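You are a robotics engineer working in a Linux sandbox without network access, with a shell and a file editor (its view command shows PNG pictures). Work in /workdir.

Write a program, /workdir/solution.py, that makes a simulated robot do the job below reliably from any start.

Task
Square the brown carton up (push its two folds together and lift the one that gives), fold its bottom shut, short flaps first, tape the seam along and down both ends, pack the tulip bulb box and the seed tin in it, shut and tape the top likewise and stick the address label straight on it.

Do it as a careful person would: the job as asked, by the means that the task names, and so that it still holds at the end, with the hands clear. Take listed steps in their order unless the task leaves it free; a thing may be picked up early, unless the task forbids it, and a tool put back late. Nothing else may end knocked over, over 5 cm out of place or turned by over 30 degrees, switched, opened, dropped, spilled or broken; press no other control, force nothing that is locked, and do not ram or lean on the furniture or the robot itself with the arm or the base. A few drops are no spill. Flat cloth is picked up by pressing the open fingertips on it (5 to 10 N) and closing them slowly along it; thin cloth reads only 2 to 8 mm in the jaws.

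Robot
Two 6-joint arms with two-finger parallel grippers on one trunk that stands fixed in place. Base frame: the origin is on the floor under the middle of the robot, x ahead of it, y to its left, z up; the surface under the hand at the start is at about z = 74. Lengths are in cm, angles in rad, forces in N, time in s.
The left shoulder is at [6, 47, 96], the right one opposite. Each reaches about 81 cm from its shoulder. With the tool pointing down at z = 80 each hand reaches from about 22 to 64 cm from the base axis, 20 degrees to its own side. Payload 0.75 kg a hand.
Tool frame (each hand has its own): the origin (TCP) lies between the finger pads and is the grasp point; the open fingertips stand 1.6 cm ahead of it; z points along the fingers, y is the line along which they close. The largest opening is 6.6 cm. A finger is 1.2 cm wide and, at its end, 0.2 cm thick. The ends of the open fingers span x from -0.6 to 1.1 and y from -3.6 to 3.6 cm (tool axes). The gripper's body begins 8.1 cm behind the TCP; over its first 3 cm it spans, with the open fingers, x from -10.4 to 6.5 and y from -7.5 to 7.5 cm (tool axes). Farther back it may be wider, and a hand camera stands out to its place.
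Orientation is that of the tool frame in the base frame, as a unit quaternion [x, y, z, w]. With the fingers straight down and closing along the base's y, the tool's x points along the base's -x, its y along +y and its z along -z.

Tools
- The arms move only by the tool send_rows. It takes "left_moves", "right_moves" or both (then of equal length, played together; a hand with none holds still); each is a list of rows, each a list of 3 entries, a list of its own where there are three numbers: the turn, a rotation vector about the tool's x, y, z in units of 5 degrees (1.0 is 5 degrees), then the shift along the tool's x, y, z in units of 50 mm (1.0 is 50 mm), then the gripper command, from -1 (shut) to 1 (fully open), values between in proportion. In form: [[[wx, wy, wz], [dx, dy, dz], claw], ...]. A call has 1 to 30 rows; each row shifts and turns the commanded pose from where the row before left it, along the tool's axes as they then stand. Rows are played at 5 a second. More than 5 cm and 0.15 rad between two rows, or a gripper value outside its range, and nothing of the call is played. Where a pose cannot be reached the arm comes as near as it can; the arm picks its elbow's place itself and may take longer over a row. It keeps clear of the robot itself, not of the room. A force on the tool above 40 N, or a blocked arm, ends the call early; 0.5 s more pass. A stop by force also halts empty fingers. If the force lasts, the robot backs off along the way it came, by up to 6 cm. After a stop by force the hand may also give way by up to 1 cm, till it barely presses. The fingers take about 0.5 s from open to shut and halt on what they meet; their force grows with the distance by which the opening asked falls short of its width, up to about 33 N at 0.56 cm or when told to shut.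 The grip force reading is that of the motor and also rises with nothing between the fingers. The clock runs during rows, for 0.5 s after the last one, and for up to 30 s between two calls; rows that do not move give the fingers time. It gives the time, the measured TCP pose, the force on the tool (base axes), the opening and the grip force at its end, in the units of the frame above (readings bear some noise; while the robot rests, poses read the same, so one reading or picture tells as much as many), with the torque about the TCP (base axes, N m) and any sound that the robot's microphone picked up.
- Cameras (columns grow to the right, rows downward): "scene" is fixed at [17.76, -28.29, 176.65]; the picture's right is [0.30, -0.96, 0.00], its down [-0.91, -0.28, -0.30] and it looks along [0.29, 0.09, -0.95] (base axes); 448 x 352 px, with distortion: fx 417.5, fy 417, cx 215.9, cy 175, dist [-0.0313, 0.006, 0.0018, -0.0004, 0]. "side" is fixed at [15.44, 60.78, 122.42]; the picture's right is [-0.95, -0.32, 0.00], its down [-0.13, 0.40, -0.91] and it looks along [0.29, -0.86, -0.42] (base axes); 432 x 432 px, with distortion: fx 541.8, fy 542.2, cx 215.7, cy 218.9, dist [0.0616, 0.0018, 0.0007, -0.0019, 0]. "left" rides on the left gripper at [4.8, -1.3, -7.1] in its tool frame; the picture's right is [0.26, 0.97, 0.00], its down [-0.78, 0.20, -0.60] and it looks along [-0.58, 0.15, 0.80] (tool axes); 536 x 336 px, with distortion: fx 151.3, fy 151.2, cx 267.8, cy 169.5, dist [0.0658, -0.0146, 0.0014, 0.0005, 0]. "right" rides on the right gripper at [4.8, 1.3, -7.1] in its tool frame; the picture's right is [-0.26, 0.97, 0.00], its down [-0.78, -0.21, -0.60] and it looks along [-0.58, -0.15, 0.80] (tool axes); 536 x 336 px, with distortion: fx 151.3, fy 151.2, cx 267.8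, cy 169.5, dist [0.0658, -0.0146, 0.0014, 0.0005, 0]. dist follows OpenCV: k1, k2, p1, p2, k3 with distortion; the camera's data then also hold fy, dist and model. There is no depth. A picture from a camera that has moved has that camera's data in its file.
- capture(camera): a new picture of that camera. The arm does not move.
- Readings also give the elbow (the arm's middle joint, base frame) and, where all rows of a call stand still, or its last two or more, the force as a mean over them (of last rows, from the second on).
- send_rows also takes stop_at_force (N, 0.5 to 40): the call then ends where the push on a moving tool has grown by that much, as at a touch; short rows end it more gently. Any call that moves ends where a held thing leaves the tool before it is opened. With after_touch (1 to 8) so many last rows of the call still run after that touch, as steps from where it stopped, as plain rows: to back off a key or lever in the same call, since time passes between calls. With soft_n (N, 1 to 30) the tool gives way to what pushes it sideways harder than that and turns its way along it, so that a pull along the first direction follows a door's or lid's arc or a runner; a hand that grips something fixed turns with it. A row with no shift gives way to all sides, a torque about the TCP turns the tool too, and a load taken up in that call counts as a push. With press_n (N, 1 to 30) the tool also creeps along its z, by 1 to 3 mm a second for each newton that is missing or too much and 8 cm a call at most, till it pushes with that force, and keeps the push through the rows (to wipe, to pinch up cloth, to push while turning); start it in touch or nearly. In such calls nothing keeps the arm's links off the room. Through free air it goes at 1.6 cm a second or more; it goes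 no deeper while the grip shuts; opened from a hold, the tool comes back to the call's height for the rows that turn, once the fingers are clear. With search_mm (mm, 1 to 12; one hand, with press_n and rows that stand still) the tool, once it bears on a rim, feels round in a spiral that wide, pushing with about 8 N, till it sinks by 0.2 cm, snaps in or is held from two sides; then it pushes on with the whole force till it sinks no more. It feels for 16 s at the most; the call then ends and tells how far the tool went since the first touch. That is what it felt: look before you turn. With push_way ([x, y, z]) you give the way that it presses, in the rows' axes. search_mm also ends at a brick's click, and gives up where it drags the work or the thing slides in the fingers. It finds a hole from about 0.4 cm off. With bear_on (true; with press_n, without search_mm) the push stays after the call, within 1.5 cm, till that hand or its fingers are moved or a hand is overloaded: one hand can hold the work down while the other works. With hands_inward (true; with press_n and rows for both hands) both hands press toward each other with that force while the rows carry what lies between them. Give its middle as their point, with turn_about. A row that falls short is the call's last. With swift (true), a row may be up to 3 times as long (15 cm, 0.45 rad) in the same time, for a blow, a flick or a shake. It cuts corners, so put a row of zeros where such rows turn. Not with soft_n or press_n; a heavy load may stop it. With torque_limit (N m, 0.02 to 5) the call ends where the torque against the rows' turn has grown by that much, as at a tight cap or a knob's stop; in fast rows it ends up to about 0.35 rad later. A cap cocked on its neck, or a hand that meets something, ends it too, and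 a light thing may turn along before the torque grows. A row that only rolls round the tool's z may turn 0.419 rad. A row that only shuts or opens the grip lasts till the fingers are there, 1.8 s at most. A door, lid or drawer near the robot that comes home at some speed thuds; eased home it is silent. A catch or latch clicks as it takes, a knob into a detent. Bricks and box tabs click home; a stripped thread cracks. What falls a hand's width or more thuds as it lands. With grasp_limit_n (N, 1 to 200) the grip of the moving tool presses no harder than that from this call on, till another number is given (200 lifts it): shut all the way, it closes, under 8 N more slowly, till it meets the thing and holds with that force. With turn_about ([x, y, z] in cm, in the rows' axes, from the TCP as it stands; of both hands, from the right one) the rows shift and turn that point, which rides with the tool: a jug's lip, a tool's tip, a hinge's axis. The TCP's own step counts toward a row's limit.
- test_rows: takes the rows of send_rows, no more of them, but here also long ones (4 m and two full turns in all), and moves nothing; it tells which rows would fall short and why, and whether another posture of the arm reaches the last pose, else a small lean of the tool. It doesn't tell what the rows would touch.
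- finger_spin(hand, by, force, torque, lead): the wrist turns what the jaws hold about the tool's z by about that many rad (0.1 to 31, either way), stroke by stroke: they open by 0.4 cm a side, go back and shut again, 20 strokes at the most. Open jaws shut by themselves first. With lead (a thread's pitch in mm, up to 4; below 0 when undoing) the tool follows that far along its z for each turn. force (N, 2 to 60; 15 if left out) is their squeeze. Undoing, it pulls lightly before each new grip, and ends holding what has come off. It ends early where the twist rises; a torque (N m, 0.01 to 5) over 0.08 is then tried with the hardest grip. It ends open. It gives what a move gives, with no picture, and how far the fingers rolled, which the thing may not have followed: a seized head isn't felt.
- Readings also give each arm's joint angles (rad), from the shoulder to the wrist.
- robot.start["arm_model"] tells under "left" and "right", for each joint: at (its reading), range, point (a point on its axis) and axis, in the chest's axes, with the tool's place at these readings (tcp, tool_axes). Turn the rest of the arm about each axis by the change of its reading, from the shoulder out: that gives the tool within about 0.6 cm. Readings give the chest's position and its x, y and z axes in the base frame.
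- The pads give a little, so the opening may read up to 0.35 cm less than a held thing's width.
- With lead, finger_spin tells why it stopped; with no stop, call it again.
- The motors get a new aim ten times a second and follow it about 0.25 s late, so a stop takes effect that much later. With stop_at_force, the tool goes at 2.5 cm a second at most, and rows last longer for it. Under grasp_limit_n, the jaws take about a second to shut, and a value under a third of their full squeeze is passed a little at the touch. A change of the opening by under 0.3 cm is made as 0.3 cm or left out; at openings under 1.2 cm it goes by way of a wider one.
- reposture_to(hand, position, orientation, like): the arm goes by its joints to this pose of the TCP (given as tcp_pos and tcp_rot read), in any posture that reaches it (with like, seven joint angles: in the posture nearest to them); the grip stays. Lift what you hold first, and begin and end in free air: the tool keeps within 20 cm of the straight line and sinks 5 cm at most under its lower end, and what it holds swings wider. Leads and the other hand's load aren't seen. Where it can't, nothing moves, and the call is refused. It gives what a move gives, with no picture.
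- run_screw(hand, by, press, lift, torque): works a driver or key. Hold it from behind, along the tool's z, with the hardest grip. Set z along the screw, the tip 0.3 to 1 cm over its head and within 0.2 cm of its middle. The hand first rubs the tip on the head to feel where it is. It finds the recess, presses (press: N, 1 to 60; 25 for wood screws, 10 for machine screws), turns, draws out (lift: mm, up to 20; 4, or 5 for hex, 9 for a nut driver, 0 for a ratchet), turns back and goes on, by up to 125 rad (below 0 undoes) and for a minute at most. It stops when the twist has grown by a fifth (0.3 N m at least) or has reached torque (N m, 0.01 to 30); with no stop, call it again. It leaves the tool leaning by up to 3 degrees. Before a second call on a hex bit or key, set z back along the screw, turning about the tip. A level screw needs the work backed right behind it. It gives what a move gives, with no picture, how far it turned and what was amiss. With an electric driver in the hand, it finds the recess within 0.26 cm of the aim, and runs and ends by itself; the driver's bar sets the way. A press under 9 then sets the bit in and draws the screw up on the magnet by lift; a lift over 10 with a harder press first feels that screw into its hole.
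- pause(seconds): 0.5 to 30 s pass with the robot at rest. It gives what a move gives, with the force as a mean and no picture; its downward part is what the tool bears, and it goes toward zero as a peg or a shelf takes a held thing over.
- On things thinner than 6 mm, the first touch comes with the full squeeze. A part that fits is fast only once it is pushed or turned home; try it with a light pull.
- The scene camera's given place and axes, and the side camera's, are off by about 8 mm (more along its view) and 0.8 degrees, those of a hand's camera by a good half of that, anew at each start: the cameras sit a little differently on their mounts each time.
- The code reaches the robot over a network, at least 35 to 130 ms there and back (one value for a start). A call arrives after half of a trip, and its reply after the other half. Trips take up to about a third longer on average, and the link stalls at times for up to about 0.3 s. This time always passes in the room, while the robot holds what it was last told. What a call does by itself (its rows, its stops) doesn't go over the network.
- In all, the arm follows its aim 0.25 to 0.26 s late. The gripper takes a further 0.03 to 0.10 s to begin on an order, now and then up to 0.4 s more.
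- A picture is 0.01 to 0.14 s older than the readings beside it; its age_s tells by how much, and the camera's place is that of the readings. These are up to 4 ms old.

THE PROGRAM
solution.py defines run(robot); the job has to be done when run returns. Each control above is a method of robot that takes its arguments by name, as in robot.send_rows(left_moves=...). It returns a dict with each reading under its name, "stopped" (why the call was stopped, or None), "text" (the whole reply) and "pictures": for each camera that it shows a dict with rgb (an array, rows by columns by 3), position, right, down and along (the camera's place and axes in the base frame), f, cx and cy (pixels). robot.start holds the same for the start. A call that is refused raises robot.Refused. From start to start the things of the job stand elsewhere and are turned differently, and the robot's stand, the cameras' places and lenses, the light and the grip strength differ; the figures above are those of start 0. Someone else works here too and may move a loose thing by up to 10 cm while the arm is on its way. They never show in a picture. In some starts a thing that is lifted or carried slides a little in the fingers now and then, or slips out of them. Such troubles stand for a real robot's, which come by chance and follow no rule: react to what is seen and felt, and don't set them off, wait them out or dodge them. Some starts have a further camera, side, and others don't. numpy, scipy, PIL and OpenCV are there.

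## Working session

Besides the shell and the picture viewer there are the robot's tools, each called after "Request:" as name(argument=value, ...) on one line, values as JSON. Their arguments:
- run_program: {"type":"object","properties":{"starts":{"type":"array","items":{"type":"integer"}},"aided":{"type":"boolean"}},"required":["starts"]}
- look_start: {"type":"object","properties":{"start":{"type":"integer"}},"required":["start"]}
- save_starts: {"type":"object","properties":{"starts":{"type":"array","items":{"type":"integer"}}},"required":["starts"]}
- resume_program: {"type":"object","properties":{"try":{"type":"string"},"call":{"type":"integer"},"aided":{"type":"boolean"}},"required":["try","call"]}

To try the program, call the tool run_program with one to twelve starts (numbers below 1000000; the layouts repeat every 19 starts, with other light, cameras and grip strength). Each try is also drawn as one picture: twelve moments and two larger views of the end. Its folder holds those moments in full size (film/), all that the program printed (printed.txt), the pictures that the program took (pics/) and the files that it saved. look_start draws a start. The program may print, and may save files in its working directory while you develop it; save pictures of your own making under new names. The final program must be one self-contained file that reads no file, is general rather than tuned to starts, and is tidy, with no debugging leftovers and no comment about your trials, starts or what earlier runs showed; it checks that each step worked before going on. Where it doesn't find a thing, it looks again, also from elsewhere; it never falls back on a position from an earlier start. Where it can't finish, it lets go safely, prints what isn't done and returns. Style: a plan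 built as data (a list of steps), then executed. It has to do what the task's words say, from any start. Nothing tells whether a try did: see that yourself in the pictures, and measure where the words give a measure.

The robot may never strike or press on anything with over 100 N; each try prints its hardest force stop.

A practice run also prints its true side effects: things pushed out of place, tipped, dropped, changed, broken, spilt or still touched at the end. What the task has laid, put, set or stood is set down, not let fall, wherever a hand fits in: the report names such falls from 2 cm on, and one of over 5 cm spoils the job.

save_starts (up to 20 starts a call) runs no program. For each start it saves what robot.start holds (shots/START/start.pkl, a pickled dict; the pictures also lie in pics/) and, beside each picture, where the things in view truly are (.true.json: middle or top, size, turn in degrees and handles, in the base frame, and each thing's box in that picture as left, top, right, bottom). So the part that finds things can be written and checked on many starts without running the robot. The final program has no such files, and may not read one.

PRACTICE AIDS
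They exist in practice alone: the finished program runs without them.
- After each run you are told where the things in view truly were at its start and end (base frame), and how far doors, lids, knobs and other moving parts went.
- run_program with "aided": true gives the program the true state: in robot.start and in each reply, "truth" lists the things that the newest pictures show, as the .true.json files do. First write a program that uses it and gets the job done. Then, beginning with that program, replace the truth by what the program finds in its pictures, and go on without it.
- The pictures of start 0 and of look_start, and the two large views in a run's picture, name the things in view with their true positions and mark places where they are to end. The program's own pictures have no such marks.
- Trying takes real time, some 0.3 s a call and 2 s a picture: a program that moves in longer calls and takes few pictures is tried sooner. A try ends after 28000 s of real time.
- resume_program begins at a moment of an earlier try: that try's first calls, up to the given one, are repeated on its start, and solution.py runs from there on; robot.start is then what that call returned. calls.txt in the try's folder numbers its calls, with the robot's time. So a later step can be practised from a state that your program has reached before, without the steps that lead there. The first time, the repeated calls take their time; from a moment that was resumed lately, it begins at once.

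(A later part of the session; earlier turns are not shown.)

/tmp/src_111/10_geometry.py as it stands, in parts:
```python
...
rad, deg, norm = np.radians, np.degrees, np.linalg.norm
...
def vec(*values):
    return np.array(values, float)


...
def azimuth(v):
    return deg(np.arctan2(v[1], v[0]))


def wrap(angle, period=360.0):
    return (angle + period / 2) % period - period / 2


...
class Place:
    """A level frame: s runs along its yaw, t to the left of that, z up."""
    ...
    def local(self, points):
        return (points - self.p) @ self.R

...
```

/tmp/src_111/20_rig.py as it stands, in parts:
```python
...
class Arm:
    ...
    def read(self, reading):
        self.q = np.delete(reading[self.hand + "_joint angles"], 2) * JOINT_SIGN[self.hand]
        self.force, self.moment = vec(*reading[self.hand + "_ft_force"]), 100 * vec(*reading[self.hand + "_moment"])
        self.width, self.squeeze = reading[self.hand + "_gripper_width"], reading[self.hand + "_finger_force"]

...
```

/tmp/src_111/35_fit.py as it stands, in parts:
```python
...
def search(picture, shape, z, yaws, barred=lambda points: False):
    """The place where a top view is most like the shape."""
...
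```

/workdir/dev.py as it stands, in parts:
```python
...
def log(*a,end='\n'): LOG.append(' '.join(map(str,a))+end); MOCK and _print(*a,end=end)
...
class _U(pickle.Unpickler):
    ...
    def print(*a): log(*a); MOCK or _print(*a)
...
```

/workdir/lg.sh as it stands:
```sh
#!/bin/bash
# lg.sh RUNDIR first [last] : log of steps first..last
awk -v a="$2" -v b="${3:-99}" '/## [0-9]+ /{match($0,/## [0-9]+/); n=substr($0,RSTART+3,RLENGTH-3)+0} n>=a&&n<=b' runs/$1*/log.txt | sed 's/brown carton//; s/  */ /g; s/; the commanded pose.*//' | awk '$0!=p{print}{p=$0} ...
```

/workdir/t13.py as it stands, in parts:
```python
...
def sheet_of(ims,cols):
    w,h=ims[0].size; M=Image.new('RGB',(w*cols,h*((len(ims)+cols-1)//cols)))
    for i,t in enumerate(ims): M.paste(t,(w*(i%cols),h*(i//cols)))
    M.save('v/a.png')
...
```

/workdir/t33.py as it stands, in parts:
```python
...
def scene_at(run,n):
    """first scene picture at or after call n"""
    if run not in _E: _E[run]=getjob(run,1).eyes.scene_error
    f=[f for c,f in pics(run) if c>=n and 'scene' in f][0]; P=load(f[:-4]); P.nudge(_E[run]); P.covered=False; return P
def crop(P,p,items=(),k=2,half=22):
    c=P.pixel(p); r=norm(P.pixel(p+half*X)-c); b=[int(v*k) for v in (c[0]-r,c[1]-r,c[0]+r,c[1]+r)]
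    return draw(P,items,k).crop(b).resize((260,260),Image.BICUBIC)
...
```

View /workdir/v/a.png

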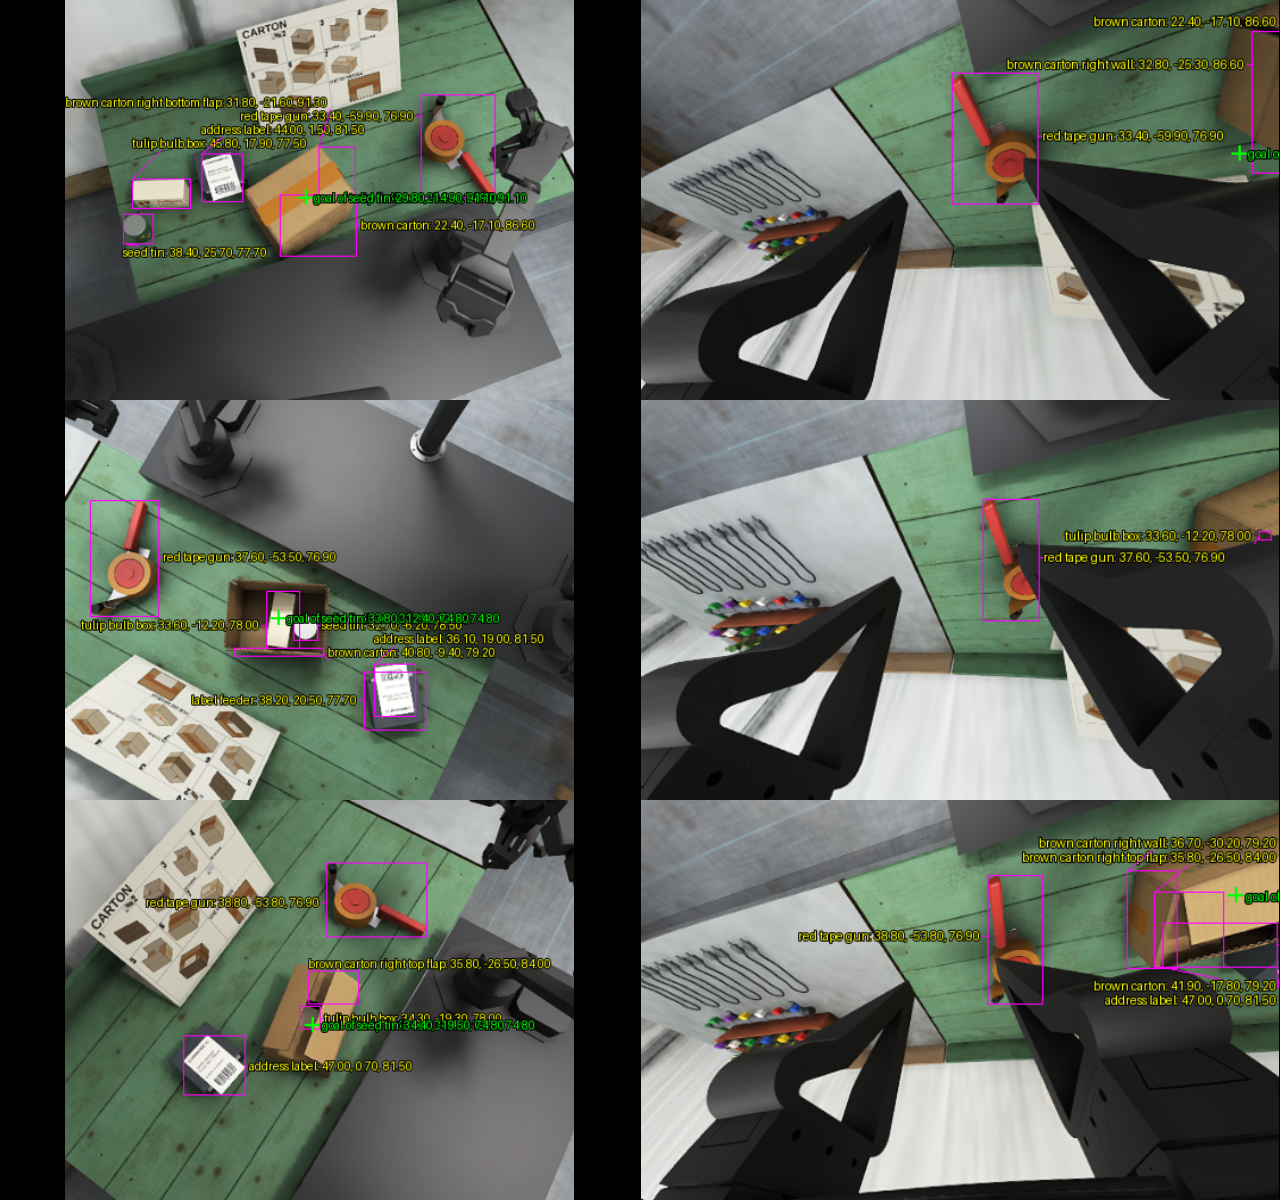

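```bash
cd /workdir && W=200 ./lg.sh 115_start36 15 17 | head -60; echo; W=200 ./lg.sh 115_start64 15 16 | head -40
```

```text
## 15 pack the tulip bulb box
 see standing carton (29.6,-7.9,-88) [-0.5 -1.3 4.1 2.8 -3.2 0. 0. ] m=0.93 #466 | wall [ 0.9 7.3 -5.2] -0.4
 floor 0.0
 see tulip bulb box (32.1,34.3,14) m=0.82 #466 err [0.2 0.4] 0
 az 3.7
 see tulip bulb box (31.9,34.1,14) m=0.82 #472 err [0. 0.2] 0
 l tip [32.1 34.3 79.2] err [-0.14 0.13 -0.14] [ 0.2 0. -0.7] F [-0. -0. 4.] w 5.1
 l tip [29.4 -7.1 80. ] err [-0. 0.1 0.01] [0.2 0.1 0.3] F [-0. 2. 2.] w 5.1
 see standing carton (29.6,-7.9,-88) [-0.5 -1.3 4.1 2.9 -3.1 0. 0. ] m=0.94 #487 | wall [ 0.8 7.3 -5.2] -0.3
 floor 69.9
== 16 call 487 t 762
## 16 pack the seed tin
 see standing carton (29.6,-7.9,-88) [-0.5 -1.3 4.1 2.9 -3.1 0. 0. ] m=0.94 #487 | wall [ 0.8 7.3 -5.2] -0.3
 floor 69.9
 see seed tin (23.9,24.0,-0) m=1.00 #487 err [0.3 0.2] 15
 az 2.1
 see seed tin (23.6,24.0,-0) m=1.00 #492 err [0. 0.2] 15
 l tip [24.3 23.9 79.4] err [-0.13 -0.07 -0.19] [-0.1 0.1 -0.2] F [ 2. -2. 2.] w 5.38
 [ 495 ['stopped in row 7 (left hand): the held thing left the tool
Trouble with 'pack the seed tin': stopped in row 7 (left hand): the held thing left the tool
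## 16 pack the seed tin
 see standing carton (29.6,-7.8,-88) [-0.6 -1.2 3.9 3. -3.4 0. 0. ] m=0.93 #504 | wall [ 0.9 7.3 -5.2] -0.4
 floor 69.9
 see seed tin (26.2,26.0,-0) m=1.00 #504 err [0.3 0.2] 20
 az 2.1
 see seed tin (26.0,26.0,-0) m=1.00 #509 err [0.1 0.2] 20
 l tip [26.5 25.6 79.4] err [ 0.05 -0.14 -0.11] [-0.2 0.1 -0. ] F [0. 0. 3.] w 5.4
 l tip [31.1 -1.6 80.3] err [-0.11 -0.23 -0.08] [-0.1 0.2 -0. ] F [ 1. -2. 1.] w 5.4
 see standing carton (29.3,-6.9,-89) [-0.4 -1.6 3.3 3.3 -5.2 0. 0. ] m=0.92 #522 | wall [ 1.1 7.2 -5.2] -0.4
 floor 95.6
== 17 call 522 t 816
## 17 slide the carton to where both arms reach it
 see standing carton (29.3,-6.9,-89) [-0.4 -1.6 3.3 3.3 -5.3 0. 0. ] m=0.92 #522 | wall [ 1.1 7.2 -5.2] -0.4
 l tip [33.2 -0.4 80.5] err [-0.35 -0.12 -0.39] [ 1.7 -0.9 -1.5] F [-7. 16. 3.] w 6.41
 r tip [ 42.3 -20.1 80.4] err [-0.21 -0.14 -0.34] [ 0.1 -0.9 1.3] F [ 1. -12. 1.] w 6.58
 backB=90 frontB=90 leftB=90 leftW=90 rightB=90 c=[ 33.3 -12.4 79.2] yaw=-65 ez=0.00 a=[0. 0. 1.]
 see standing carton (38.6,-9.6,-66) [-0. 0. 0. 1.2 -2.3 0. 0. ] m=0.31 #543 | wall [ 0.6 1.7 -5.2] -1.0
 see standing carton (33.7,-12.7,-67) [-0.1 1.3 1.6 -1.2 0. 0. 0. ] m=0.77 #549 | wall [-0.4 7.5 -5.2] -2.1
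 [ 555 ["left hand out of reach, approached as far as the arm can: row 1 (row 1: the arm would meet the robot's body; short by 0.7 cm and 0.017 rad)"] ]
 [ 556 ["left hand out of reach, approached as far as the arm can: row 1 (row 1: the arm would meet the robot's body; short by 0.7 cm and 0.035 rad)"] ]
 [ 557 ["left hand out of reach, approached as far as the arm can: row 1 (row 1: the arm would meet the robot's body; short by 1.1 cm and 0.07 rad)"] ]
 [ 558 ["left hand out of reach, approached as far as the arm can: row 1 (row 1: the arm would meet the robot's body; short by 1.1 cm and 0.07 rad)"] ]
 [ 559 ["left hand out of reach, approached as far as the arm can: row 1 (row 1: the arm would meet the robot's body; short by 1.5 cm and 0.07 rad)"] ]
 [ 560 ["left hand out of reach, approached as far as the arm can: row 1 (row 1: the arm would meet the robot's body; short by 1.5 cm and 0.07 rad)"] ]
 [ 561 ["left hand out of reach, approached as far as the arm can: row 1 (row 1: the arm would meet the robot's body; short by 1.2 cm and 0.07 rad)"] ]
 [ 562 ["left hand out of reach, approached as far as the arm can: row 1 (row 1: the arm would meet the robot's body; short by 1.6 cm and 0.07 rad)"] ]
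 [ 563 ["left hand out of reach, approached as far as the arm can: row 1 (row 1: the arm would meet the robot's body; short by 2.2 cm and 0.07 rad)"] ]
 [ 564 ["left hand out of reach, approached as far as the arm can: row 1 (row 1: the arm would meet the robot's body; short by 2.4 cm and 0.07 rad)"] ]
 [ 565 ["left hand out of reach, approached as far as the arm can: row 1 (row 1: the arm would meet the robot's body; short by 2.5 cm and 0.07 rad)"] ]
 l tip [33.2 -0.4 80.4] err [-1.54 -0.21 -0.42] [ 2.4 -2.1 -3.9] F [-5. 9. 2.] w 6.41
 r tip [ 42.3 -20.1 80.4] err [-0.09 0.27 -0.05] [ 0.2 -1.2 1.1] F [ 0. -11. 1.] w 6.58
 backB=90 frontB=90 leftB=90 leftW=90 rightB=90 c=[ 33. -12. 79.2] yaw=-69 ez=0.00 a=[0. 0. 1.]
 see standing carton (38.6,-9.2,-70) [ 0. 0. 0. 1.5 -2.4 0. 0. ] m=0.25 #579 | wall [ 0.6 1.5 -5.2] -0.6
 see standing carton (33.0,-12.0,-72) [-0.4 1.8 1.3 -0.8 0. 0. 0. ] m=0.74 #585 | wall [-0.4 7.7 -5.2] -2.8
 l tip [33.2 -0.4 80.4] err [-0.16 -0.25 -0.05] [ 0.7 -0.9 -1.1] F [-8. 15. 2.] w 6.41
 r tip [ 42.3 -20.1 80.4] err [ 0.43 -0.25 -0.07] [ 0.1 -1.5 0.5] F [ 2. -12. 2.] w 6.58
 backB=90 frontB=90 leftB=90 leftW=90 rightB=90 c=[ 33.7 -12.4 79.2] yaw=-67 ez=0.00 a=[0. 0. 1.]
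 see standing carton (38.5,-9.7,-67) [-0. 0. 0. 1.3 -2.2 0. 0. ] m=0.33 #604 | wall [ 0.6 2.2 -5.2] -0.8
 see standing carton (31.8,-7.8,-72) [ 0. 1.8 1.2 -0.2 -0. 0. 0. ] m=0.30 #610 | wall [ 4.3 8.1 -5.2] -6.5
 see standing carton (37.8,-10.5,-62) [-0.1 0. 0. 0.3 0. 0. 0. ] m=0.28 #614 | wall [ 0.4 3.2 -5.2] 3.8

## 15 pack the tulip bulb box
 see standing carton (37.6,-2.7,-69) [-1.3 0.5 1.2 0.3 0.1 0. 0. ] m=0.97 #407 | wall [-0.7 7.2 -5.2] -0.9
 floor 0.0
 see tulip bulb box (38.2,32.5,1) m=0.75 #407 err [0.8 0.3] 0
 az 6.5
 see tulip bulb box (38.1,32.1,1) m=1.00 #412 err [ 0.7 -0.1] -0
 l tip [38.2 32.5 79.2] err [-0.08 -0.07 -0.13] [ 0.1 -0. -0.2] F [ 2. -2. 3.] w 5.1
 l tip [37.2 -2.1 80. ] err [-0.04 -0.04 -0. ] [ 0.2 0.2 -0.2] F [ 1. -2. 1.] w 5.1
 see standing carton (37.6,-2.6,-69) [-1.4 0.5 1.1 1.2 0. 0. 0. ] m=0.99 #428 | wall [-0.5 7.2 -5.2] -0.5
 floor 42.6
== 16 call 428 t 639
## 16 pack the seed tin
 see standing carton (37.6,-2.7,-69) [-1.4 0.4 1. 1. 0. 0. 0. ] m=0.99 #428 | wall [-0.6 7.2 -5.2] -0.7
 floor 42.2
 see seed tin (24.5,30.3,-0) m=0.96 #428 err [0.6 0. ] 9
 az 2.2
 see seed tin (24.4,30.1,-0) m=1.00 #434 err [ 0.5 -0.2] 9
 l tip [24.9 30.4 79.4] err [-0.04 -0. -0.08] [-0.3 0. 0.1] F [ 2. -0. 5.] w 5.35
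 l tip [37. 3.7 80.3] err [0.05 0.04 0.03] [-0.4 -0.2 0.4] F [ 1. -0. 1.] w 5.35
 see standing carton (37.3,-2.3,-69) [-1.4 0.5 1.2 -1.3 -0.3 0. 0. ] m=0.97 #447 | leftW=88 wall [-0.6 7.2 -5.2] -0.1
 floor 47.8
 see seed tin (56.7,32.1,-0) m=0.50 #447 err [20.6 28.5] 29
 see seed tin (45.2,38.3,-0) m=0.38 #453 err [ 9.1 34.7] 29
 see seed tin (57.3,-31.3,-0) m=0.46 #457 err [ 21.2 -34.9] 29
Trouble with 'pack the seed tin': the seed tin is not to be seen
## 16 pack the seed tin
 see standing carton (37.3,-2.3,-69) [-1.3 0.5 1.1 -1.6 -0.4 0. 0. ] m=0.90 #462 | leftW=88 wall [-0.6 7.2 -5.2] -0.1
 floor 49.1
 see seed tin (56.7,32.0,-0) m=0.50 #462 err [20.6 28.4] 29
 see seed tin (38.1,1.1,72) m=0.33 #468 err [ 2. -2.5] 11
 see seed tin (57.3,-31.2,-0) m=0.42 #472 err [ 21.2 -34.8] 29
Trouble with 'pack the seed tin': the seed tin is not to be seen
## 16 pack the seed tin
 see standing carton (37.3,-2.3,-69) [-1.4 0.5 1.1 -1.3 -0.4 0. 0. ] m=0.97 #476 | leftW=88 wall [-0.6 7.2 -5.2] -0.1
 floor 48.8
 see seed tin (56.7,32.0,-0) m=0.50 #476 err [20.6 28.4] 29
 see seed tin (45.1,38.3,-0) m=0.42 #482 err [ 9. 34.7] 29
 see seed tin (57.3,-31.2,-0) m=0.42 #486 err [ 21.2 -34.8] 29
Trouble with 'pack the seed tin': the seed tin is not to be seen
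GAVE UP at 16
```

```bash
cd /workdir && sed -n 1,125p src/30_camera.py; cat t13.py | head -40; cat t38.py
```

```text
# ---------------------------------------------------------------- pictures and calibration

CELL = 0.25  # cell size of top views
SURVEY = {  # joint angles that show each hand camera the table in many ways
    "left": [(-1.0, 0.35, 1.6, 0.6, 0.7, -1.85), (-0.78, 0.35, 1.4, -0.1, 1.2, -0.85),
             (-1.0, 0.7, 1.05, -0.8, 0.6, -0.7), (-0.9, 0.25, 1.6, -0.05, 1.0, 0.2),
             (-0.45, 0.05, 1.95, -0.85, 1.05, 0.9), (-1.1, 0.45, 1.25, 0.05, 1.3, 1.4),
             (-0.76, 0.3, 1.5, -0.1, 1.15, 2.1), (-0.8, 0.4, 1.35, -0.75, 0.7, 2.6)],
    "right": [(0.15, -0.24, 2.17, 0.0, 1.17, -1.9), (0.8, -0.05, 1.95, -0.1, 1.05, -1.2),
              (0.5, 0.05, 2.05, 0.85, 0.9, -0.1), (0.65, -0.05, 2.1, -0.45, 0.9, 0.5),
              (-0.05, -0.2, 2.3, 1.25, 1.4, 0.85), (-0.3, -0.2, 2.25, 1.05, 1.0, 1.4),
              (0.9, 0.5, 1.1, -0.2, 1.4, 1.65), (0.7, 0.1, 1.6, 0.0, 1.35, 2.3)]}


class Picture:
    """A picture with its camera's place."""

    covered = True  # whether the grey arms may hide something in it

    def __init__(self, data):
        self.rgb = np.asarray(data["rgb"])
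        self.log = np.log(self.rgb.astype(np.float32) + 12)
        self.p = vec(*data["position"])
        self.R = frame(vec(*data["along"]), vec(*data["right"]))
        self.K = np.array([[data["f"], 0, data["cx"]], [0, data.get("fy", data["f"]), data["cy"]], [0, 0, 1]])
        self.dist = vec(*data.get("dist", [0] * 5))

    @cached_property
    def tints(self):
        """Red over green, green over blue and brightness, with the table as the measure of the light."""
        green = is_green(self.log)
        log = self.log - (np.median(self.log[green], 0) if green.mean() > 0.01 else vec(4.55, 4.82, 4.57))
        return log[..., 0] - log[..., 1] - 0.27, log[..., 1] - log[..., 2] + 0.25, log.mean(-1)

    @cached_property
    def shades(self):
        """For each kind of surface, how much each pixel looks like it, from -1 to 1."""
        warm, yellow, light = self.tints

        def shade(*terms):
            return np.clip(np.min(terms, 0), -1, 1).astype(np.float32)

        colourless = shade((warm + 0.13) / 0.1, (0.16 - warm) / 0.08, (0.21 - yellow) / 0.1)
        return {"card": shade((warm + 0.02) / 0.15, (yellow - 0.18) / 0.12),
                "lit card": shade((warm + 0.02) / 0.15, (light - 0.05) / 0.3),
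                "red": shade((warm - 0.35) / 0.2, (0.36 - yellow) / 0.2),
                "grey": shade((warm + 0.16) / 0.06, (0.12 - warm) / 0.06, (0.13 - yellow) / 0.06, (0.05 - light) / 0.15),
                "metal": shade(colourless, (light + 0.12) / 0.2),
                "pale": shade(colourless, (light - 0.05) / 0.25),
                "paper": shade(colourless, (light - 0.3) / 0.3)}

    def nudge(self, by):
        self.p, self.R = self.p + by[:3], rot(by[3:]) @ self.R

    def pixel(self, points):
        local = (np.asarray(points) - self.p) @ self.R
        x, y = np.moveaxis(local[..., :2] / np.maximum(local[..., 2:], 1e-3), -1, 0)
        k1, k2, p1, p2, k3 = self.dist
        r = np.minimum(x * x + y * y, 4.5)
        gain = 1 + r * (k1 + r * (k2 + r * k3))
        bent = [x * gain + 2 * p1 * x * y + p2 * (r + 2 * x * x), y * gain + p1 * (r + 2 * y * y) + 2 * p2 * x * y]
        return np.stack(bent, -1) * np.diag(self.K)[:2] + self.K[:2, 2]

    def ray(self, pixels):
        pixels = np.asarray(pixels, float)
        flat = cv2.undistortPoints(pixels.reshape(-1, 1, 2), self.K, self.dist).reshape(pixels.shape)
        return np.concatenate([flat, np.ones_like(flat[..., :1])], -1) @ self.R.T

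    def ground(self, pixels, z):
        """Where the rays through these pixels meet height z."""
        ray = self.ray(pixels)
        return self.p + ray * (z - self.p[2]) / ray[..., 2:]

    def sample(self, image, points):
        """The image's values at a two-dimensional array of points."""
        where = np.clip(self.pixel(points), -9, 2000).astype(np.float32)
        return cv2.remap(image, where[..., 0], where[..., 1], cv2.INTER_LINEAR)


def floor_grid(z=TABLE, cell=CELL):
    x, y = np.meshgrid(np.arange(85, 10, -cell), np.arange(50, -85, -cell), indexing="ij")
    return np.stack([x, y, np.full_like(x, z)], -1)


def morph(mask, operation, radius):
    size = 2 * int(radius) + 1
    disk = cv2.getStructuringElement(cv2.MORPH_ELLIPSE, (size, size))
    return cv2.morphologyEx(mask.astype(np.uint8), operation, disk) > 0


def largest(mask):
    labels, count = ndimage.label(mask)
    return labels == 1 + np.argmax(np.bincount(labels.ravel())[1:]) if count else mask


def blur(image, sigma):
    return cv2.GaussianBlur(image.astype(np.float32), (0, 0), sigma)


def is_green(log):
    return (log[..., 1] - log[..., 0] > 0.13) & (log[..., 1] - log[..., 2] > 0.05)


def is_brown(log):
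    warmth = log[..., 0] - log[..., 1]
    return (warmth > 0.08) & (warmth < 0.45) & (log[..., 1] - log[..., 2] > 0.2)


def table_map(scene):
    """Points on the table and the flat carton, and which of them are that."""
    points = floor_grid()
    log = scene.sample(scene.log, points)
    card = morph(largest(morph(is_brown(log), cv2.MORPH_OPEN, 4)), cv2.MORPH_CLOSE, 8)
    wood = largest(morph(is_green(log), cv2.MORPH_CLOSE, 2))
    points[..., 2] += blur(morph(card, cv2.MORPH_DILATE, 1), 2)
    return points, morph(morph(wood | card, cv2.MORPH_CLOSE, 3), cv2.MORPH_ERODE, 4)


def drift(points, camera):
    """How what is seen at points of a level plane drifts as the camera shifts and turns."""
    ray = points - camera
    move = np.concatenate([np.broadcast_to(np.eye(3), (len(ray), 3, 3)), np.cross(np.eye(3), ray[:, None])], 1)
    return move[..., :2] - ray[:, None, :2] * move[..., 2:] / ray[:, None, 2:]
from t7 import *
from t5 import load
import glob,sys
def getjob(run,ck):
    import io,zlib,pickle
    class U(pickle.Unpickler):
        def persistent_load(s,n): return globals()[n]
    return U(io.BytesIO(zlib.decompress(open(f'runs/{run}/ck_{ck}.bin','rb').read()))).load()
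def scenes(run):
    j=getjob(run,1); out=[]
    for f in sorted(glob.glob(f'runs/{run}/pics/*scene.png')):
        P=load(f[:-4]); P.nudge(j.eyes.scene_error); P.name=f.split('/')[-1]; out.append(P)
    return out
def sheet_of(ims,cols):
    w,h=ims[0].size; M=Image.new('RGB',(w*cols,h*((len(ims)+cols-1)//cols)))
    for i,t in enumerate(ims): M.paste(t,(w*(i%cols),h*(i//cols)))
    M.save('v/a.png')
if __name__=='__main__':
    ims=[]
    for run in ('081_start4','081_start0'):
        P=scenes(run)[3]; print(P.name)
        for a,sp in ((2,1),(28,12)):
            g=search(P,tube_shape(a),TABLE,range(-135,-39,5)); p,x,m=locate([P],tube_shape,g,[a],(3,3,10,sp)); print(pl(g),pl(p),x,m); ims.append(draw(P,[put(p,tube_shape(*x))],2).crop((200,150,800,650)))
    sheet_of(ims,2)
# priors of find_box: error relative to the shut fit of the same run
from t36 import *
import t13
def mk(fl,sw,sh):
    def find_box(self, near, flaps, lookouts=HANDS):
        level, shut = near.p[2], flaps == SHUT
        spread = 2, 2, 8, sh if flaps == OPEN and level == ON_FLAPS else 1, *([0.1]*4 if shut else fl), sw, sw
        top = [("card", cuboid(both_ways(LONG), both_ways(WIDE), 0))]
        def seek(picture):
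            guesses = near, search(picture, top, level, near.yaw + np.arange(-60, 61, 10))
            return max((locate([picture], lambda *x: box_shape(level, *x), guess, (0, *flaps, 0, 0), spread) for guess in guesses), key=lambda found: found[2])
        self.box, extras = self.find("standing carton", seek, 0.45 if shut else 0.28, lookouts)
    return find_box
if __name__=='__main__':
  A=[(os.path.basename(d),st) for d in sorted(glob.glob('runs/10[257]_*')) for st in (8,9,11,14,15,18,19,24) if os.path.exists(f'{d}/ck_{st}.bin')]
  for par in eval(sys.argv[1]):
    Job.find_box=mk(*par); R={(r[0],r[1]):r for r in Pool(4).map(one,A)}; print(par)
    for st,ref in ((8,14),(9,14),(11,14),(15,24),(19,24)):
        E=np.array([R[r,s][5]-R[r,ref][5] for r,s in R if s==st and (r,ref) in R and R[r,s][5] is not None and R[r,ref][5] is not None])
        E0=np.array([R[k][5] for k in R if k[1]==st and R[k][5] is not None and R[k][4]>0.5])
        print(' ',st,len(E),'rel mean',E.mean(0),'sd',E.std(0),'max',abs(E).max(0),'| abs mean',E0.mean(0),'sd',E0.std(0),'m',np.sort([R[k][4] for k in R if k[1]==st])[:3])
```

```bash
cd /workdir && grep -h "places {" runs/115_start{32,36,59,62}/log.txt | cut -c1-260; W=200 ./lg.sh 115_start36 17 17 | tail -8; cat > t45.py <<'E'
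from t33 import *
ims=[]
for run,c,ns,h in (('115_start36',(35,-10,84),(522,543,579,604),20),('115_start64',(37,-2,84),(407,428,447,462),16)):
    for n in ns: ims.append(crop(scene_at(run,n),vec(*c),half=h).resize((320,320)))
sheet_of(ims,4)
E
python3 t45.py
```

```text
   places {'gun': '(26.1,-62.8,10)', 'flat': '(32.0,-10.0,-71)', 'bottom': '(30.9,-14.7,-76)', 'packing': '(28.7,-6.4,-87)', 'top': '(31.6,-13.3,-79)'} from (30.1,-11.0,-89) leaflet [('(70.9,-38.2,0)', array([14., 26.,  2.]))]
   places {'gun': '(29.9,-56.6,13)', 'flat': '(42.0,-2.0,-90)', 'bottom': '(37.2,-11.7,-62)', 'packing': '(28.5,-8.6,-88)', 'top': '(37.8,-10.3,-65)'} from (25.9,-2.0,-66) leaflet [('(67.9,-24.8,90)', array([26.,  9.,  2.]))]
   places {'gun': '(30.8,-53.7,-4)', 'flat': '(32.0,-8.0,-92)', 'bottom': '(34.1,-13.3,-69)', 'packing': '(31.9,-6.0,-80)', 'top': '(34.7,-11.9,-72)'} from (37.0,-9.6,-80) leaflet [('(75.1,-32.9,90)', array([26., 10.,  2.]))]
   places {'gun': '(34.0,-59.2,10)', 'flat': '(38.0,-6.0,-83)', 'bottom': '(37.2,-11.7,-62)', 'packing': '(37.3,-3.0,-66)', 'top': '(38.8,-9.7,-60)'} from (37.6,-9.8,-83) leaflet [('(75.5,-40.1,0)', array([ 9., 25.,  2.]))]
 see standing carton (37.8,-10.5,-62) [-0.1 0. 0. 0.3 0. 0. 0. ] m=0.28 #614 | wall [ 0.4 3.2 -5.2] 3.8
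Trouble with 'slide the carton to where both arms reach it': the standing carton is not to be seen
## 17 slide the carton to where both arms reach it
 see standing carton (38.4,-9.7,-67) [-0. 0. 0. 1.3 -2.3 0. 0. ] m=0.33 #618 | wall [ 0.6 2.3 -5.2] -1.0
 see standing carton (31.5,-7.1,-73) [ 0. 1.7 0.8 -0.2 -0. 0. 0. ] m=0.31 #624 | wall [ 4.9 8.2 -5.2] -6.9
 see standing carton (37.9,-10.4,-62) [-0.2 0. 0. 0.4 0. 0. 0. ] m=0.28 #628 | wall [ 0.5 3. -5.2] 4.2
Trouble with 'slide the carton to where both arms reach it': the standing carton is not to be seen
GAVE UP at 17
```

View /workdir/v/a.png

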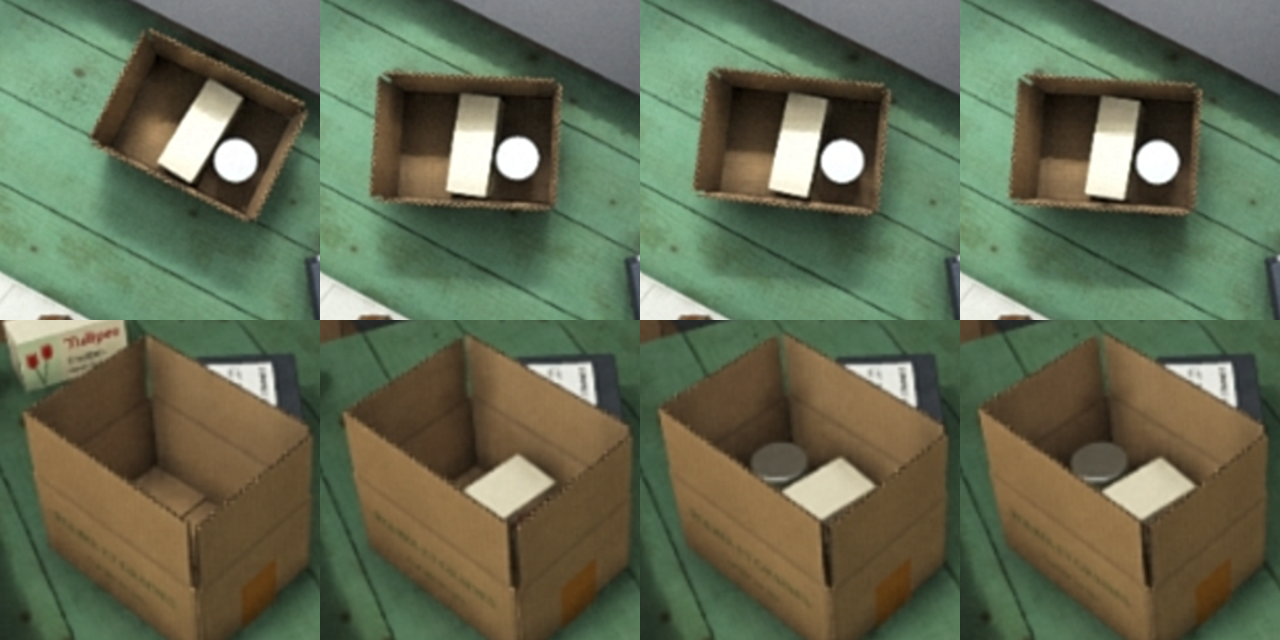

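```bash
cd /workdir && cat > t46.py <<'E'
# shift_carton: commanded vs achieved
import numpy as np,glob,cv2,sys,re
exec(open('src/10_geometry.py').read())
np.set_printoptions(suppress=True,precision=1,linewidth=200,formatter={'float':lambda x:f"{x:5.1f}"})
for d in sorted(glob.glob(f'runs/{sys.argv[1]}')):
    try: L=open(d+'/log.txt').read().split('\n')
    except Exception: continue
    st=0; seen=None
    for i,l in enumerate(L):
        m=re.search(r'## (\d+) ',l); st=int(m.group(1)) if m else st
        m=re.search(r'see standing carton \((.*?)\).*m=([\d.]+)',l)
        if m and float(m.group(2))>0.5: x,y,a=map(float,m.group(1).split(',')); seen=Place(vec(x,y,0),a)
        if st in(17,18,24) and 'l tip' in l and 'r tip' in L[i+1] and 'c=[' in L[i+2] and 'see standing' in L[i+3]+L[i-1]:
            f=lambda s,k:np.array(re.search(k+r' ?\[(.*?)\]',s).group(1).split(),float)
            a,b=f(l,'tip'),f(L[i+1],'tip')
            if abs(norm(a-b)-21.7)>0.3: continue
            c=f(L[i+2],'c='); yaw=float(re.search(r'yaw=(\S+)',L[i+2]).group(1))
            print(d[5:],st,'asked',seen.local((a+b)/2)[:2],f"{wrap(azimuth(b-a)-seen.yaw):4.0f}",'got',seen.local(c)[:2],f"{wrap(yaw-seen.yaw,180):4.0f}",'z',c[2],'errz',f(l,'err')[2],f(L[i+1],'err')[2],'F',-f(l,'F')@seen.R,-f(L[i+1],'F')@seen.R)
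E
python3 t46.py '1[01][0-9]_*'; W=200 ./lg.sh 115_start62 24 24
```

```text
105_start20 17 asked [ -8.4   3.9]   -8 got [ -8.9   3.5]   -7 z 79.2 errz -0.16 0.03 F [ 15.6  -1.2   0.0] [-13.5  -1.2   4.0]
105_start20 17 asked [ -1.3   1.4]   -1 got [ -2.0   3.3]    0 z 79.2 errz -0.32 0.43 F [ 19.7  -0.2  -2.0] [ -9.9   4.8  -3.0]
105_start20 17 asked [ -1.4   3.6]   -1 got [ -1.9   3.2]    0 z 79.2 errz -0.03 -0.2 F [ 16.1  -0.4  -3.0] [-15.8  -6.8   4.0]
105_start20 17 asked [ -1.3   1.4]   -1 got [ -2.0   3.3]    0 z 79.2 errz -0.36 0.0 F [ 18.9   0.3   0.0] [-15.3  -6.0   4.0]
105_start20 17 asked [ -1.3   3.5]   -1 got [ -1.8   3.3]    0 z 79.2 errz -0.26 -0.04 F [ 13.5   1.2   0.0] [-13.2  -2.6   2.0]
105_start20 17 asked [ -1.3   1.4]   -1 got [ -1.9   3.2]   -1 z 79.2 errz -0.58 0.13 F [ 13.4  -1.0   1.0] [-14.8  -5.1   3.0]
105_start41 17 asked [ -8.1   4.8]   -9 got [ -8.1   4.5]  -11 z 79.2 errz -0.15 -0.02 F [ 14.7  -1.0  -2.0] [-11.8   3.8   1.0]
105_start41 17 asked [ -0.7   3.1]   -2 got [ -0.9   3.9]   -3 z 79.2 errz -0.54 -0.0 F [ 18.3  -0.8  -3.0] [ -9.9   5.0  -1.0]
105_start44 17 asked [ -7.4   1.0]  -14 got [ -7.8   0.7]  -14 z 79.2 errz -0.07 -0.21 F [ 16.9  -2.8  -2.0] [-15.5   3.2  -1.0]
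105_start44 17 asked [ -0.1   2.4]    0 got [ -0.5   0.3]   -1 z 79.2 errz -0.23 -0.17 F [ 19.7   0.2  -3.0] [-12.6   6.1  -2.0]
105_start46 17 asked [ -7.5   0.7]  -14 got [ -7.7   0.5]  -16 z 79.2 errz 0.03 -0.04 F [ 13.3  -3.0  -1.0] [-12.0   1.2   3.0]
105_start46 17 asked [ -0.1   0.8]   -1 got [ -0.5  -0.2]   -2 z 79.2 errz -0.21 -0.04 F [ 18.7  -1.6  -3.0] [-10.0   4.6  -2.0]
107_start37 17 asked [ -7.6   3.6]   -8 got [ -8.0   2.8]  -10 z 79.2 errz -0.31 -0.28 F [ 16.5  -1.1  -2.0] [-14.3   1.1   2.0]
107_start37 17 asked [  0.2   2.2]    1 got [ -0.6   2.8]   -2 z 79.2 errz -0.58 -0.09 F [ 18.4   0.1  -3.0] [-10.5   5.8  -2.0]
107_start37 24 asked [  7.1   5.4]   -0 got [  6.4  -0.7]   -4 z 79.2 errz -0.24 0.27 F [ 20.6   1.1  -3.0] [ -9.9   7.1  -2.0]
107_start38 17 asked [ -8.1   3.2]   -9 got [ -7.9   2.9]  -12 z 79.2 errz -0.4 -0.08 F [ 12.8  -2.1  -2.0] [-13.0  -0.1   4.0]
107_start38 17 asked [ -0.7   1.5]   -2 got [ -0.7   2.6]   -4 z 79.2 errz -0.61 0.1 F [ 18.3  -0.8  -2.0] [-11.2   4.7  -2.0]
107_start38 24 asked [  8.0  -2.2]    0 got [  8.1  -0.7]   -2 z 79.2 errz -0.68 0.21 F [ 20.1  -0.9  -2.0] [ -9.2   4.0  -1.0]
107_start39 17 asked [ -7.4   3.1]   -6 got [ -7.8   3.0]   -5 z 79.2 errz -0.18 0.28 F [ 14.8   0.1  -1.0] [-13.5  -4.1   3.0]
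107_start39 17 asked [  0.0   0.9]    2 got [ -0.7   3.2]    3 z 79.2 errz -0.49 0.34 F [ 17.0   0.0  -3.0] [ -8.8   4.7  -1.0]
107_start39 17 asked [ -0.1   3.3]    2 got [ -0.5   3.2]    3 z 79.2 errz -0.28 -0.13 F [ 15.2   1.0  -2.0] [-10.8  -3.3   3.0]
107_start39 17 asked [  0.2  -0.8]    2 got [ -0.5   3.2]    2 z 79.2 errz -0.48 -0.07 F [ 17.9  -0.4  -3.0] [-14.5  -5.9   4.0]
107_start39 24 asked [  7.1   0.7]    1 got [  6.5   0.1]    1 z 79.2 errz -0.63 0.05 F [ 19.7   0.8  -2.0] [ -9.2   6.0  -2.0]
107_start40 17 asked [ -7.7   0.3]  -14 got [ -7.9  -0.5]  -15 z 79.2 errz -0.25 0.06 F [ 14.1  -2.5  -2.0] [-13.4   4.3  -3.0]
107_start40 17 asked [  0.0   0.7]   -4 got [ -0.6  -0.9]   -5 z 79.2 errz -0.69 0.02 F [ 18.4   0.1  -2.0] [ -9.8   5.0  -1.0]
107_start42 17 asked [ -8.6   4.0]   -9 got [ -8.9   3.8]   -9 z 79.2 errz -0.22 -0.13 F [ 12.9  -1.9  -1.0] [-11.7   0.0   3.0]
107_start42 17 asked [ -0.1   2.0]   -1 got [ -0.6   3.5]   -1 z 79.2 errz -0.49 0.16 F [ 17.5  -0.0  -3.0] [ -9.9   4.8  -2.0]
107_start48 17 asked [ -7.5   4.5]   -7 got [ -7.6   4.3]  -10 z 79.2 errz -0.3 -0.13 F [ 15.6  -0.9  -2.0] [-14.4  -0.9   2.0]
107_start48 17 asked [ -0.3   2.2]    0 got [ -0.6   4.0]   -2 z 79.2 errz -0.4 -0.15 F [ 19.7   0.2  -2.0] [-11.4   4.3  -1.0]
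107_start48 17 asked [ -0.4   4.4]   -1 got [ -0.5   3.9]   -3 z 79.2 errz -0.33 0.16 F [ 14.4   0.9  -2.0] [-13.7  -3.7   3.0]
107_start48 17 asked [ -0.3   0.7]    1 got [ -0.6   4.2]   -1 z 79.2 errz -0.32 0.18 F [ 19.2  -0.7  -2.0] [-15.2  -6.3   3.0]
107_start49 17 asked [ -6.9   2.2]  -15 got [ -7.3   2.1]  -16 z 79.2 errz -0.41 0.2 F [ 16.2  -3.1  -2.0] [-13.5   4.1   2.0]
107_start49 17 asked [ -0.4   1.7]   -7 got [ -1.2   1.2]   -8 z 79.2 errz -0.52 -0.08 F [ 18.8  -2.2  -3.0] [-11.8   5.5  -2.0]
107_start49 24 asked [  8.3  -0.6]   -0 got [  7.6  -0.3]    0 z 79.2 errz -0.36 0.39 F [ 19.0   0.1  -2.0] [ -8.6   2.8  -2.0]
111_start20 17 asked [  8.1  -0.8]    9 got [  7.3   0.5]    9 z 79.2 errz -0.48 0.15 F [ 17.2   3.0  -4.0] [-11.6   3.4  -3.0]
111_start20 24 asked [  7.2   0.6]    0 got [  6.6  -0.1]    0 z 79.2 errz -0.32 0.22 F [ 18.0   1.5  -3.0] [-11.9   3.2  -1.0]
111_start43 17 asked [  7.5  -2.7]    3 got [  7.4  -0.2]    1 z 79.2 errz -0.27 -0.08 F [ 15.6   1.2  -3.0] [-11.9   2.6  -2.0]
111_start43 17 asked [  0.6  -4.6]    3 got [  0.5  -0.1]    0 z 79.2 errz 0.08 -0.11 F [ 14.3   0.4  -2.0] [-10.9   2.5  -3.0]
111_start43 24 asked [  6.5  -5.1]   -0 got [  6.6  -0.1]   -3 z 79.2 errz -0.03 0.02 F [ 15.6   0.7  -4.0] [-10.9   2.6  -2.0]
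111_start43 24 asked [  0.3  -4.9]    3 got [ -0.2  -0.0]   -1 z 79.2 errz 0.22 0.17 F [  9.8   0.5  -2.0] [ -8.4   3.2  -2.0]
111_start43 24 asked [  0.6  -4.9]    3 got [  0.4  -0.0]   -1 z 79.2 errz 0.0 -0.1 F [ 14.6   1.9  -2.0] [-11.9   2.4  -3.0]
111_start43 24 asked [  4.5   0.4]   -0 got [  4.6  -0.4]   -2 z 79.2 errz -0.21 0.56 F [ 19.3   0.1  -3.0] [ -9.3   3.6  -2.0]
111_start45 17 asked [  8.3  -0.8]    9 got [  7.8   0.2]    7 z 79.2 errz -0.32 0.02 F [ 16.9   2.1  -3.0] [-11.0   2.1  -2.0]
111_start47 17 asked [  8.7  -0.9]    9 got [  8.3   0.6]    8 z 79.2 errz -0.52 0.19 F [ 16.9   2.1  -4.0] [-11.9   2.4  -2.0]
111_start48 17 asked [  7.9  -1.8]    8 got [  7.3   0.5]    7 z 79.2 errz -0.18 0.28 F [ 16.0   2.2  -3.0] [-10.0   1.9  -2.0]
111_start48 17 asked [  0.4  -4.5]    0 got [  0.4  -0.3]   -1 z 79.2 errz 0.16 0.09 F [ 13.0   0.6  -3.0] [-11.7  -0.2  -1.0]
111_start49 17 asked [  6.6   1.8]    9 got [  6.4   0.7]    8 z 79.2 errz -0.25 0.02 F [ 15.6   2.6  -2.0] [-10.9   1.7  -2.0]
111_start49 24 asked [  8.2  -0.5]    0 got [  7.8  -0.2]   -1 z 79.2 errz -0.29 -0.1 F [ 17.1   1.1  -3.0] [ -9.9   2.0  -2.0]
111_start53 17 asked [  8.7  -0.6]    8 got [  8.7   1.0]    5 z 79.2 errz -0.24 0.21 F [ 17.8   1.4  -4.0] [-11.5   3.6  -2.0]
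111_start54 17 asked [  8.1  -1.0]    9 got [  7.9   0.7]    8 z 79.2 errz -0.11 -0.18 F [ 17.2   3.0  -3.0] [ -9.7   2.7  -2.0]
115_start36 17 asked [  3.5   8.4]   24 got [  5.6   3.9]   24 z 79.2 errz -0.39 -0.34 F [ 16.1   6.7  -3.0] [-12.0  -0.8  -1.0]
115_start36 17 asked [ -0.7   4.7]    2 got [ -0.9  -0.4]   -2 z 79.2 errz -0.42 -0.05 F [ 10.2   1.1  -2.0] [-10.1   4.3  -1.0]
115_start36 17 asked [ -0.2   5.1]    7 got [  0.6   0.5]    5 z 79.2 errz -0.05 -0.07 F [ 16.7   3.0  -2.0] [-12.0   1.8  -2.0]
115_start50 17 asked [  6.8   2.2]   11 got [  7.3   1.1]    8 z 79.2 errz -0.45 -0.1 F [ 16.0   2.2  -3.0] [-11.4  -0.2  -2.0]
115_start52 17 asked [  6.9   2.1]   11 got [  7.1  -0.2]    8 z 79.2 errz -0.07 -0.05 F [ 16.7   5.1  -4.0] [-11.9   1.9  -2.0]
115_start58 17 asked [  7.8  -0.7]    9 got [  7.0   0.1]    8 z 79.2 errz -0.02 -0.09 F [ 15.4   3.7  -3.0] [ -9.7   2.7  -2.0]
115_start58 24 asked [  5.2  -2.9]   -0 got [  4.9  -0.1]   -1 z 79.2 errz -0.43 -0.03 F [ 16.6   1.1  -2.0] [-11.6   1.8  -2.0]
115_start58 24 asked [ -0.3  -5.0]    3 got [ -0.9   0.0]    2 z 79.2 errz -0.34 0.03 F [ 18.3   0.8  -3.0] [-10.7   3.2  -2.0]
115_start58 24 asked [  0.2  -5.4]    1 got [ -0.4  -0.0]    0 z 79.2 errz -0.08 0.34 F [ 13.9   0.5  -3.0] [-11.6   1.6  -2.0]
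115_start59 17 asked [  7.3   3.1]   11 got [  7.4   0.5]    9 z 79.2 errz -0.39 0.05 F [ 17.5   2.9  -4.0] [-12.0   0.5  -2.0]
115_start59 17 asked [  0.2   3.4]    3 got [  0.9  -0.2]    1 z 79.2 errz 0.04 -0.14 F [ 18.0   1.1  -3.0] [-14.7   3.2  -3.0]
115_start60 17 asked [  7.9  -0.3]    9 got [  7.7   0.3]    8 z 79.2 errz -0.45 0.02 F [ 15.9   2.5  -3.0] [-11.0   2.1  -1.0]
115_start61 17 asked [  8.0  -0.4]    8 got [  7.8   0.8]    7 z 79.2 errz -0.2 0.05 F [ 17.3   2.7  -2.0] [-11.9   2.6  -2.0]
115_start62 17 asked [  7.8  -0.8]    9 got [  7.5   0.6]    7 z 79.2 errz -0.42 0.06 F [ 17.2   3.0  -3.0] [-11.0   2.1  -3.0]
115_start62 24 asked [ 10.6  -5.6]   -0 got [ 10.8  -0.2]   -2 z 79.2 errz -0.05 0.06 F [ 14.8   0.1  -4.0] [ -8.9   0.2  -2.0]
115_start62 24 asked [  0.1  -5.4]    2 got [  0.1  -0.0]    0 z 79.2 errz -0.16 -0.01 F [ 16.5   2.0  -3.0] [ -9.4   3.5  -2.0]
115_start62 24 asked [  0.3  -5.3]    3 got [  0.2   0.0]    1 z 79.2 errz 0.37 0.17 F [ 15.6   0.4  -3.0] [-11.2   1.9  -2.0]
115_start62 24 asked [  1.8  -0.8]    1 got [  2.2  -0.1]   -1 z 79.2 errz 0.33 0.03 F [ 20.5   1.5  -3.0] [-11.7   3.3  -2.0]
115_start63 17 asked [  6.9   3.6]   15 got [  7.1   1.2]   14 z 79.2 errz -0.11 -0.06 F [ 16.6   3.8  -4.0] [-13.1   1.4  -2.0]
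115_start63 17 asked [ -0.4   3.8]    2 got [ -1.0   0.1]    0 z 79.2 errz -0.07 -0.15 F [ 14.4   1.2  -3.0] [ -9.6   5.3  -2.0]
115_start65 17 asked [  7.2   1.7]   11 got [  7.2   0.9]    9 z 79.2 errz -0.09 -0.16 F [ 16.2   3.4  -4.0] [-12.1   0.8  -2.0]
## 24 make room at the label feeder
 see label (59.3,3.7,24) m=0.94 #640 err [0.2 0.1] -1
 az [ 0. -12. 0.]
 see standing carton (39.7,-8.8,-62) [-0.5 90. 90. 90. 90. 0. 0. ] m=0.89 #640 | wall [-0. 7.6 -5.2] -0.0
 l tip [ 34.6 -11.2 80.4] err [ 0.35 0.12 -0.05] [-0.4 0.8 0.7] F [-7. 13. 4.] w 6.6
 r tip [ 44.8 -30.4 80.4] err [ 0.42 -0.02 0.06] [-0.2 0. -1. ] F [ 4. -8. 2.] w 6.58
 backB=90 backT=90 frontB=90 frontT=90 leftB=90 leftT=90 leftW=88 rightB=90 rightT=90 c=[ 44.6 -18.4 79.2] yaw=-64 ez=0.00 a=[0. 0. 1.]
 see standing carton (44.5,-18.3,-64) [-0.1 90. 90. 90. 90. 0. 0. ] m=0.90 #660 | wall [-0.1 7.7 -5.2] 0.3
 l tip [ 34.6 -11.2 80.5] err [ 0.52 0.24 -0.16] [-0.5 0.7 1.3] F [-9. 14. 3.] w 6.6
 r tip [ 44.8 -30.4 80.4] err [ 0.17 0.05 -0.01] [-0.6 0.6 -1.3] F [ 1. -10. 2.] w 6.57
 backB=90 backT=90 frontB=90 frontT=90 leftB=90 leftT=90 leftW=88 rightB=90 rightT=90 c=[ 44.5 -18.4 79.2] yaw=-64 ez=0.00 a=[0. 0. 1.]
 see standing carton (44.4,-18.3,-65) [-0.3 90. 90. 90. 90. 0. 0. ] m=0.92 #678 | wall [ 0. 7.8 -5.2] -0.5
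 l tip [ 34.6 -11.2 80.5] err [0.65 0.13 0.37] [-0.9 0.5 1.5] F [-7. 14. 3.] w 6.6
 r tip [ 44.8 -30.4 80.5] err [ 0.22 -0.04 0.17] [-0.5 0.8 -1.2] F [ 3. -11. 2.] w 6.57
 backB=90 backT=90 frontB=90 frontT=90 leftB=90 leftT=90 leftW=88 rightB=90 rightT=90 c=[ 44.5 -18.5 79.2] yaw=-64 ez=0.00 a=[0. 0. 1.]
 see standing carton (44.4,-18.4,-65) [-0.3 90. 90. 90. 90. 0. 0. ] m=0.92 #698 | wall [-0. 7.7 -5.2] -0.6
Trouble with 'make room at the label feeder': the carton did not come along
## 24 make room at the label feeder
 see label (59.3,3.7,24) m=0.94 #702 err [0.2 0.1] -1
 az [ 0. -2. 0.]
 see standing carton (44.4,-18.4,-65) [-0.3 90. 90. 90. 90. 0. 0. ] m=0.92 #702 | wall [-0. 7.7 -5.2] -0.6
 l tip [ 39.7 -10.6 80.5] err [ 0.16 -0.01 0.33] [ 0.1 -0.7 -0.1] F [-10. 18. 3.] w 6.59
 r tip [ 49.1 -30.2 80.5] err [ 0.17 -0.22 0.03] [ 0.1 -0.7 -0.4] F [ 2. -12. 2.] w 6.57
 backB=90 backT=90 frontB=90 frontT=90 leftB=90 leftT=90 leftW=88 rightB=90 rightT=90 c=[ 45.2 -20.4 79.2] yaw=-66 ez=0.00 a=[0. 0. 1.]
 see standing carton (45.1,-20.3,-66) [-0.2 90. 90. 90. 90. 0. 0. ] m=0.93 #722 | wall [-0.1 7.7 -5.2] -0.3
== 25 call 722 t 1085
```

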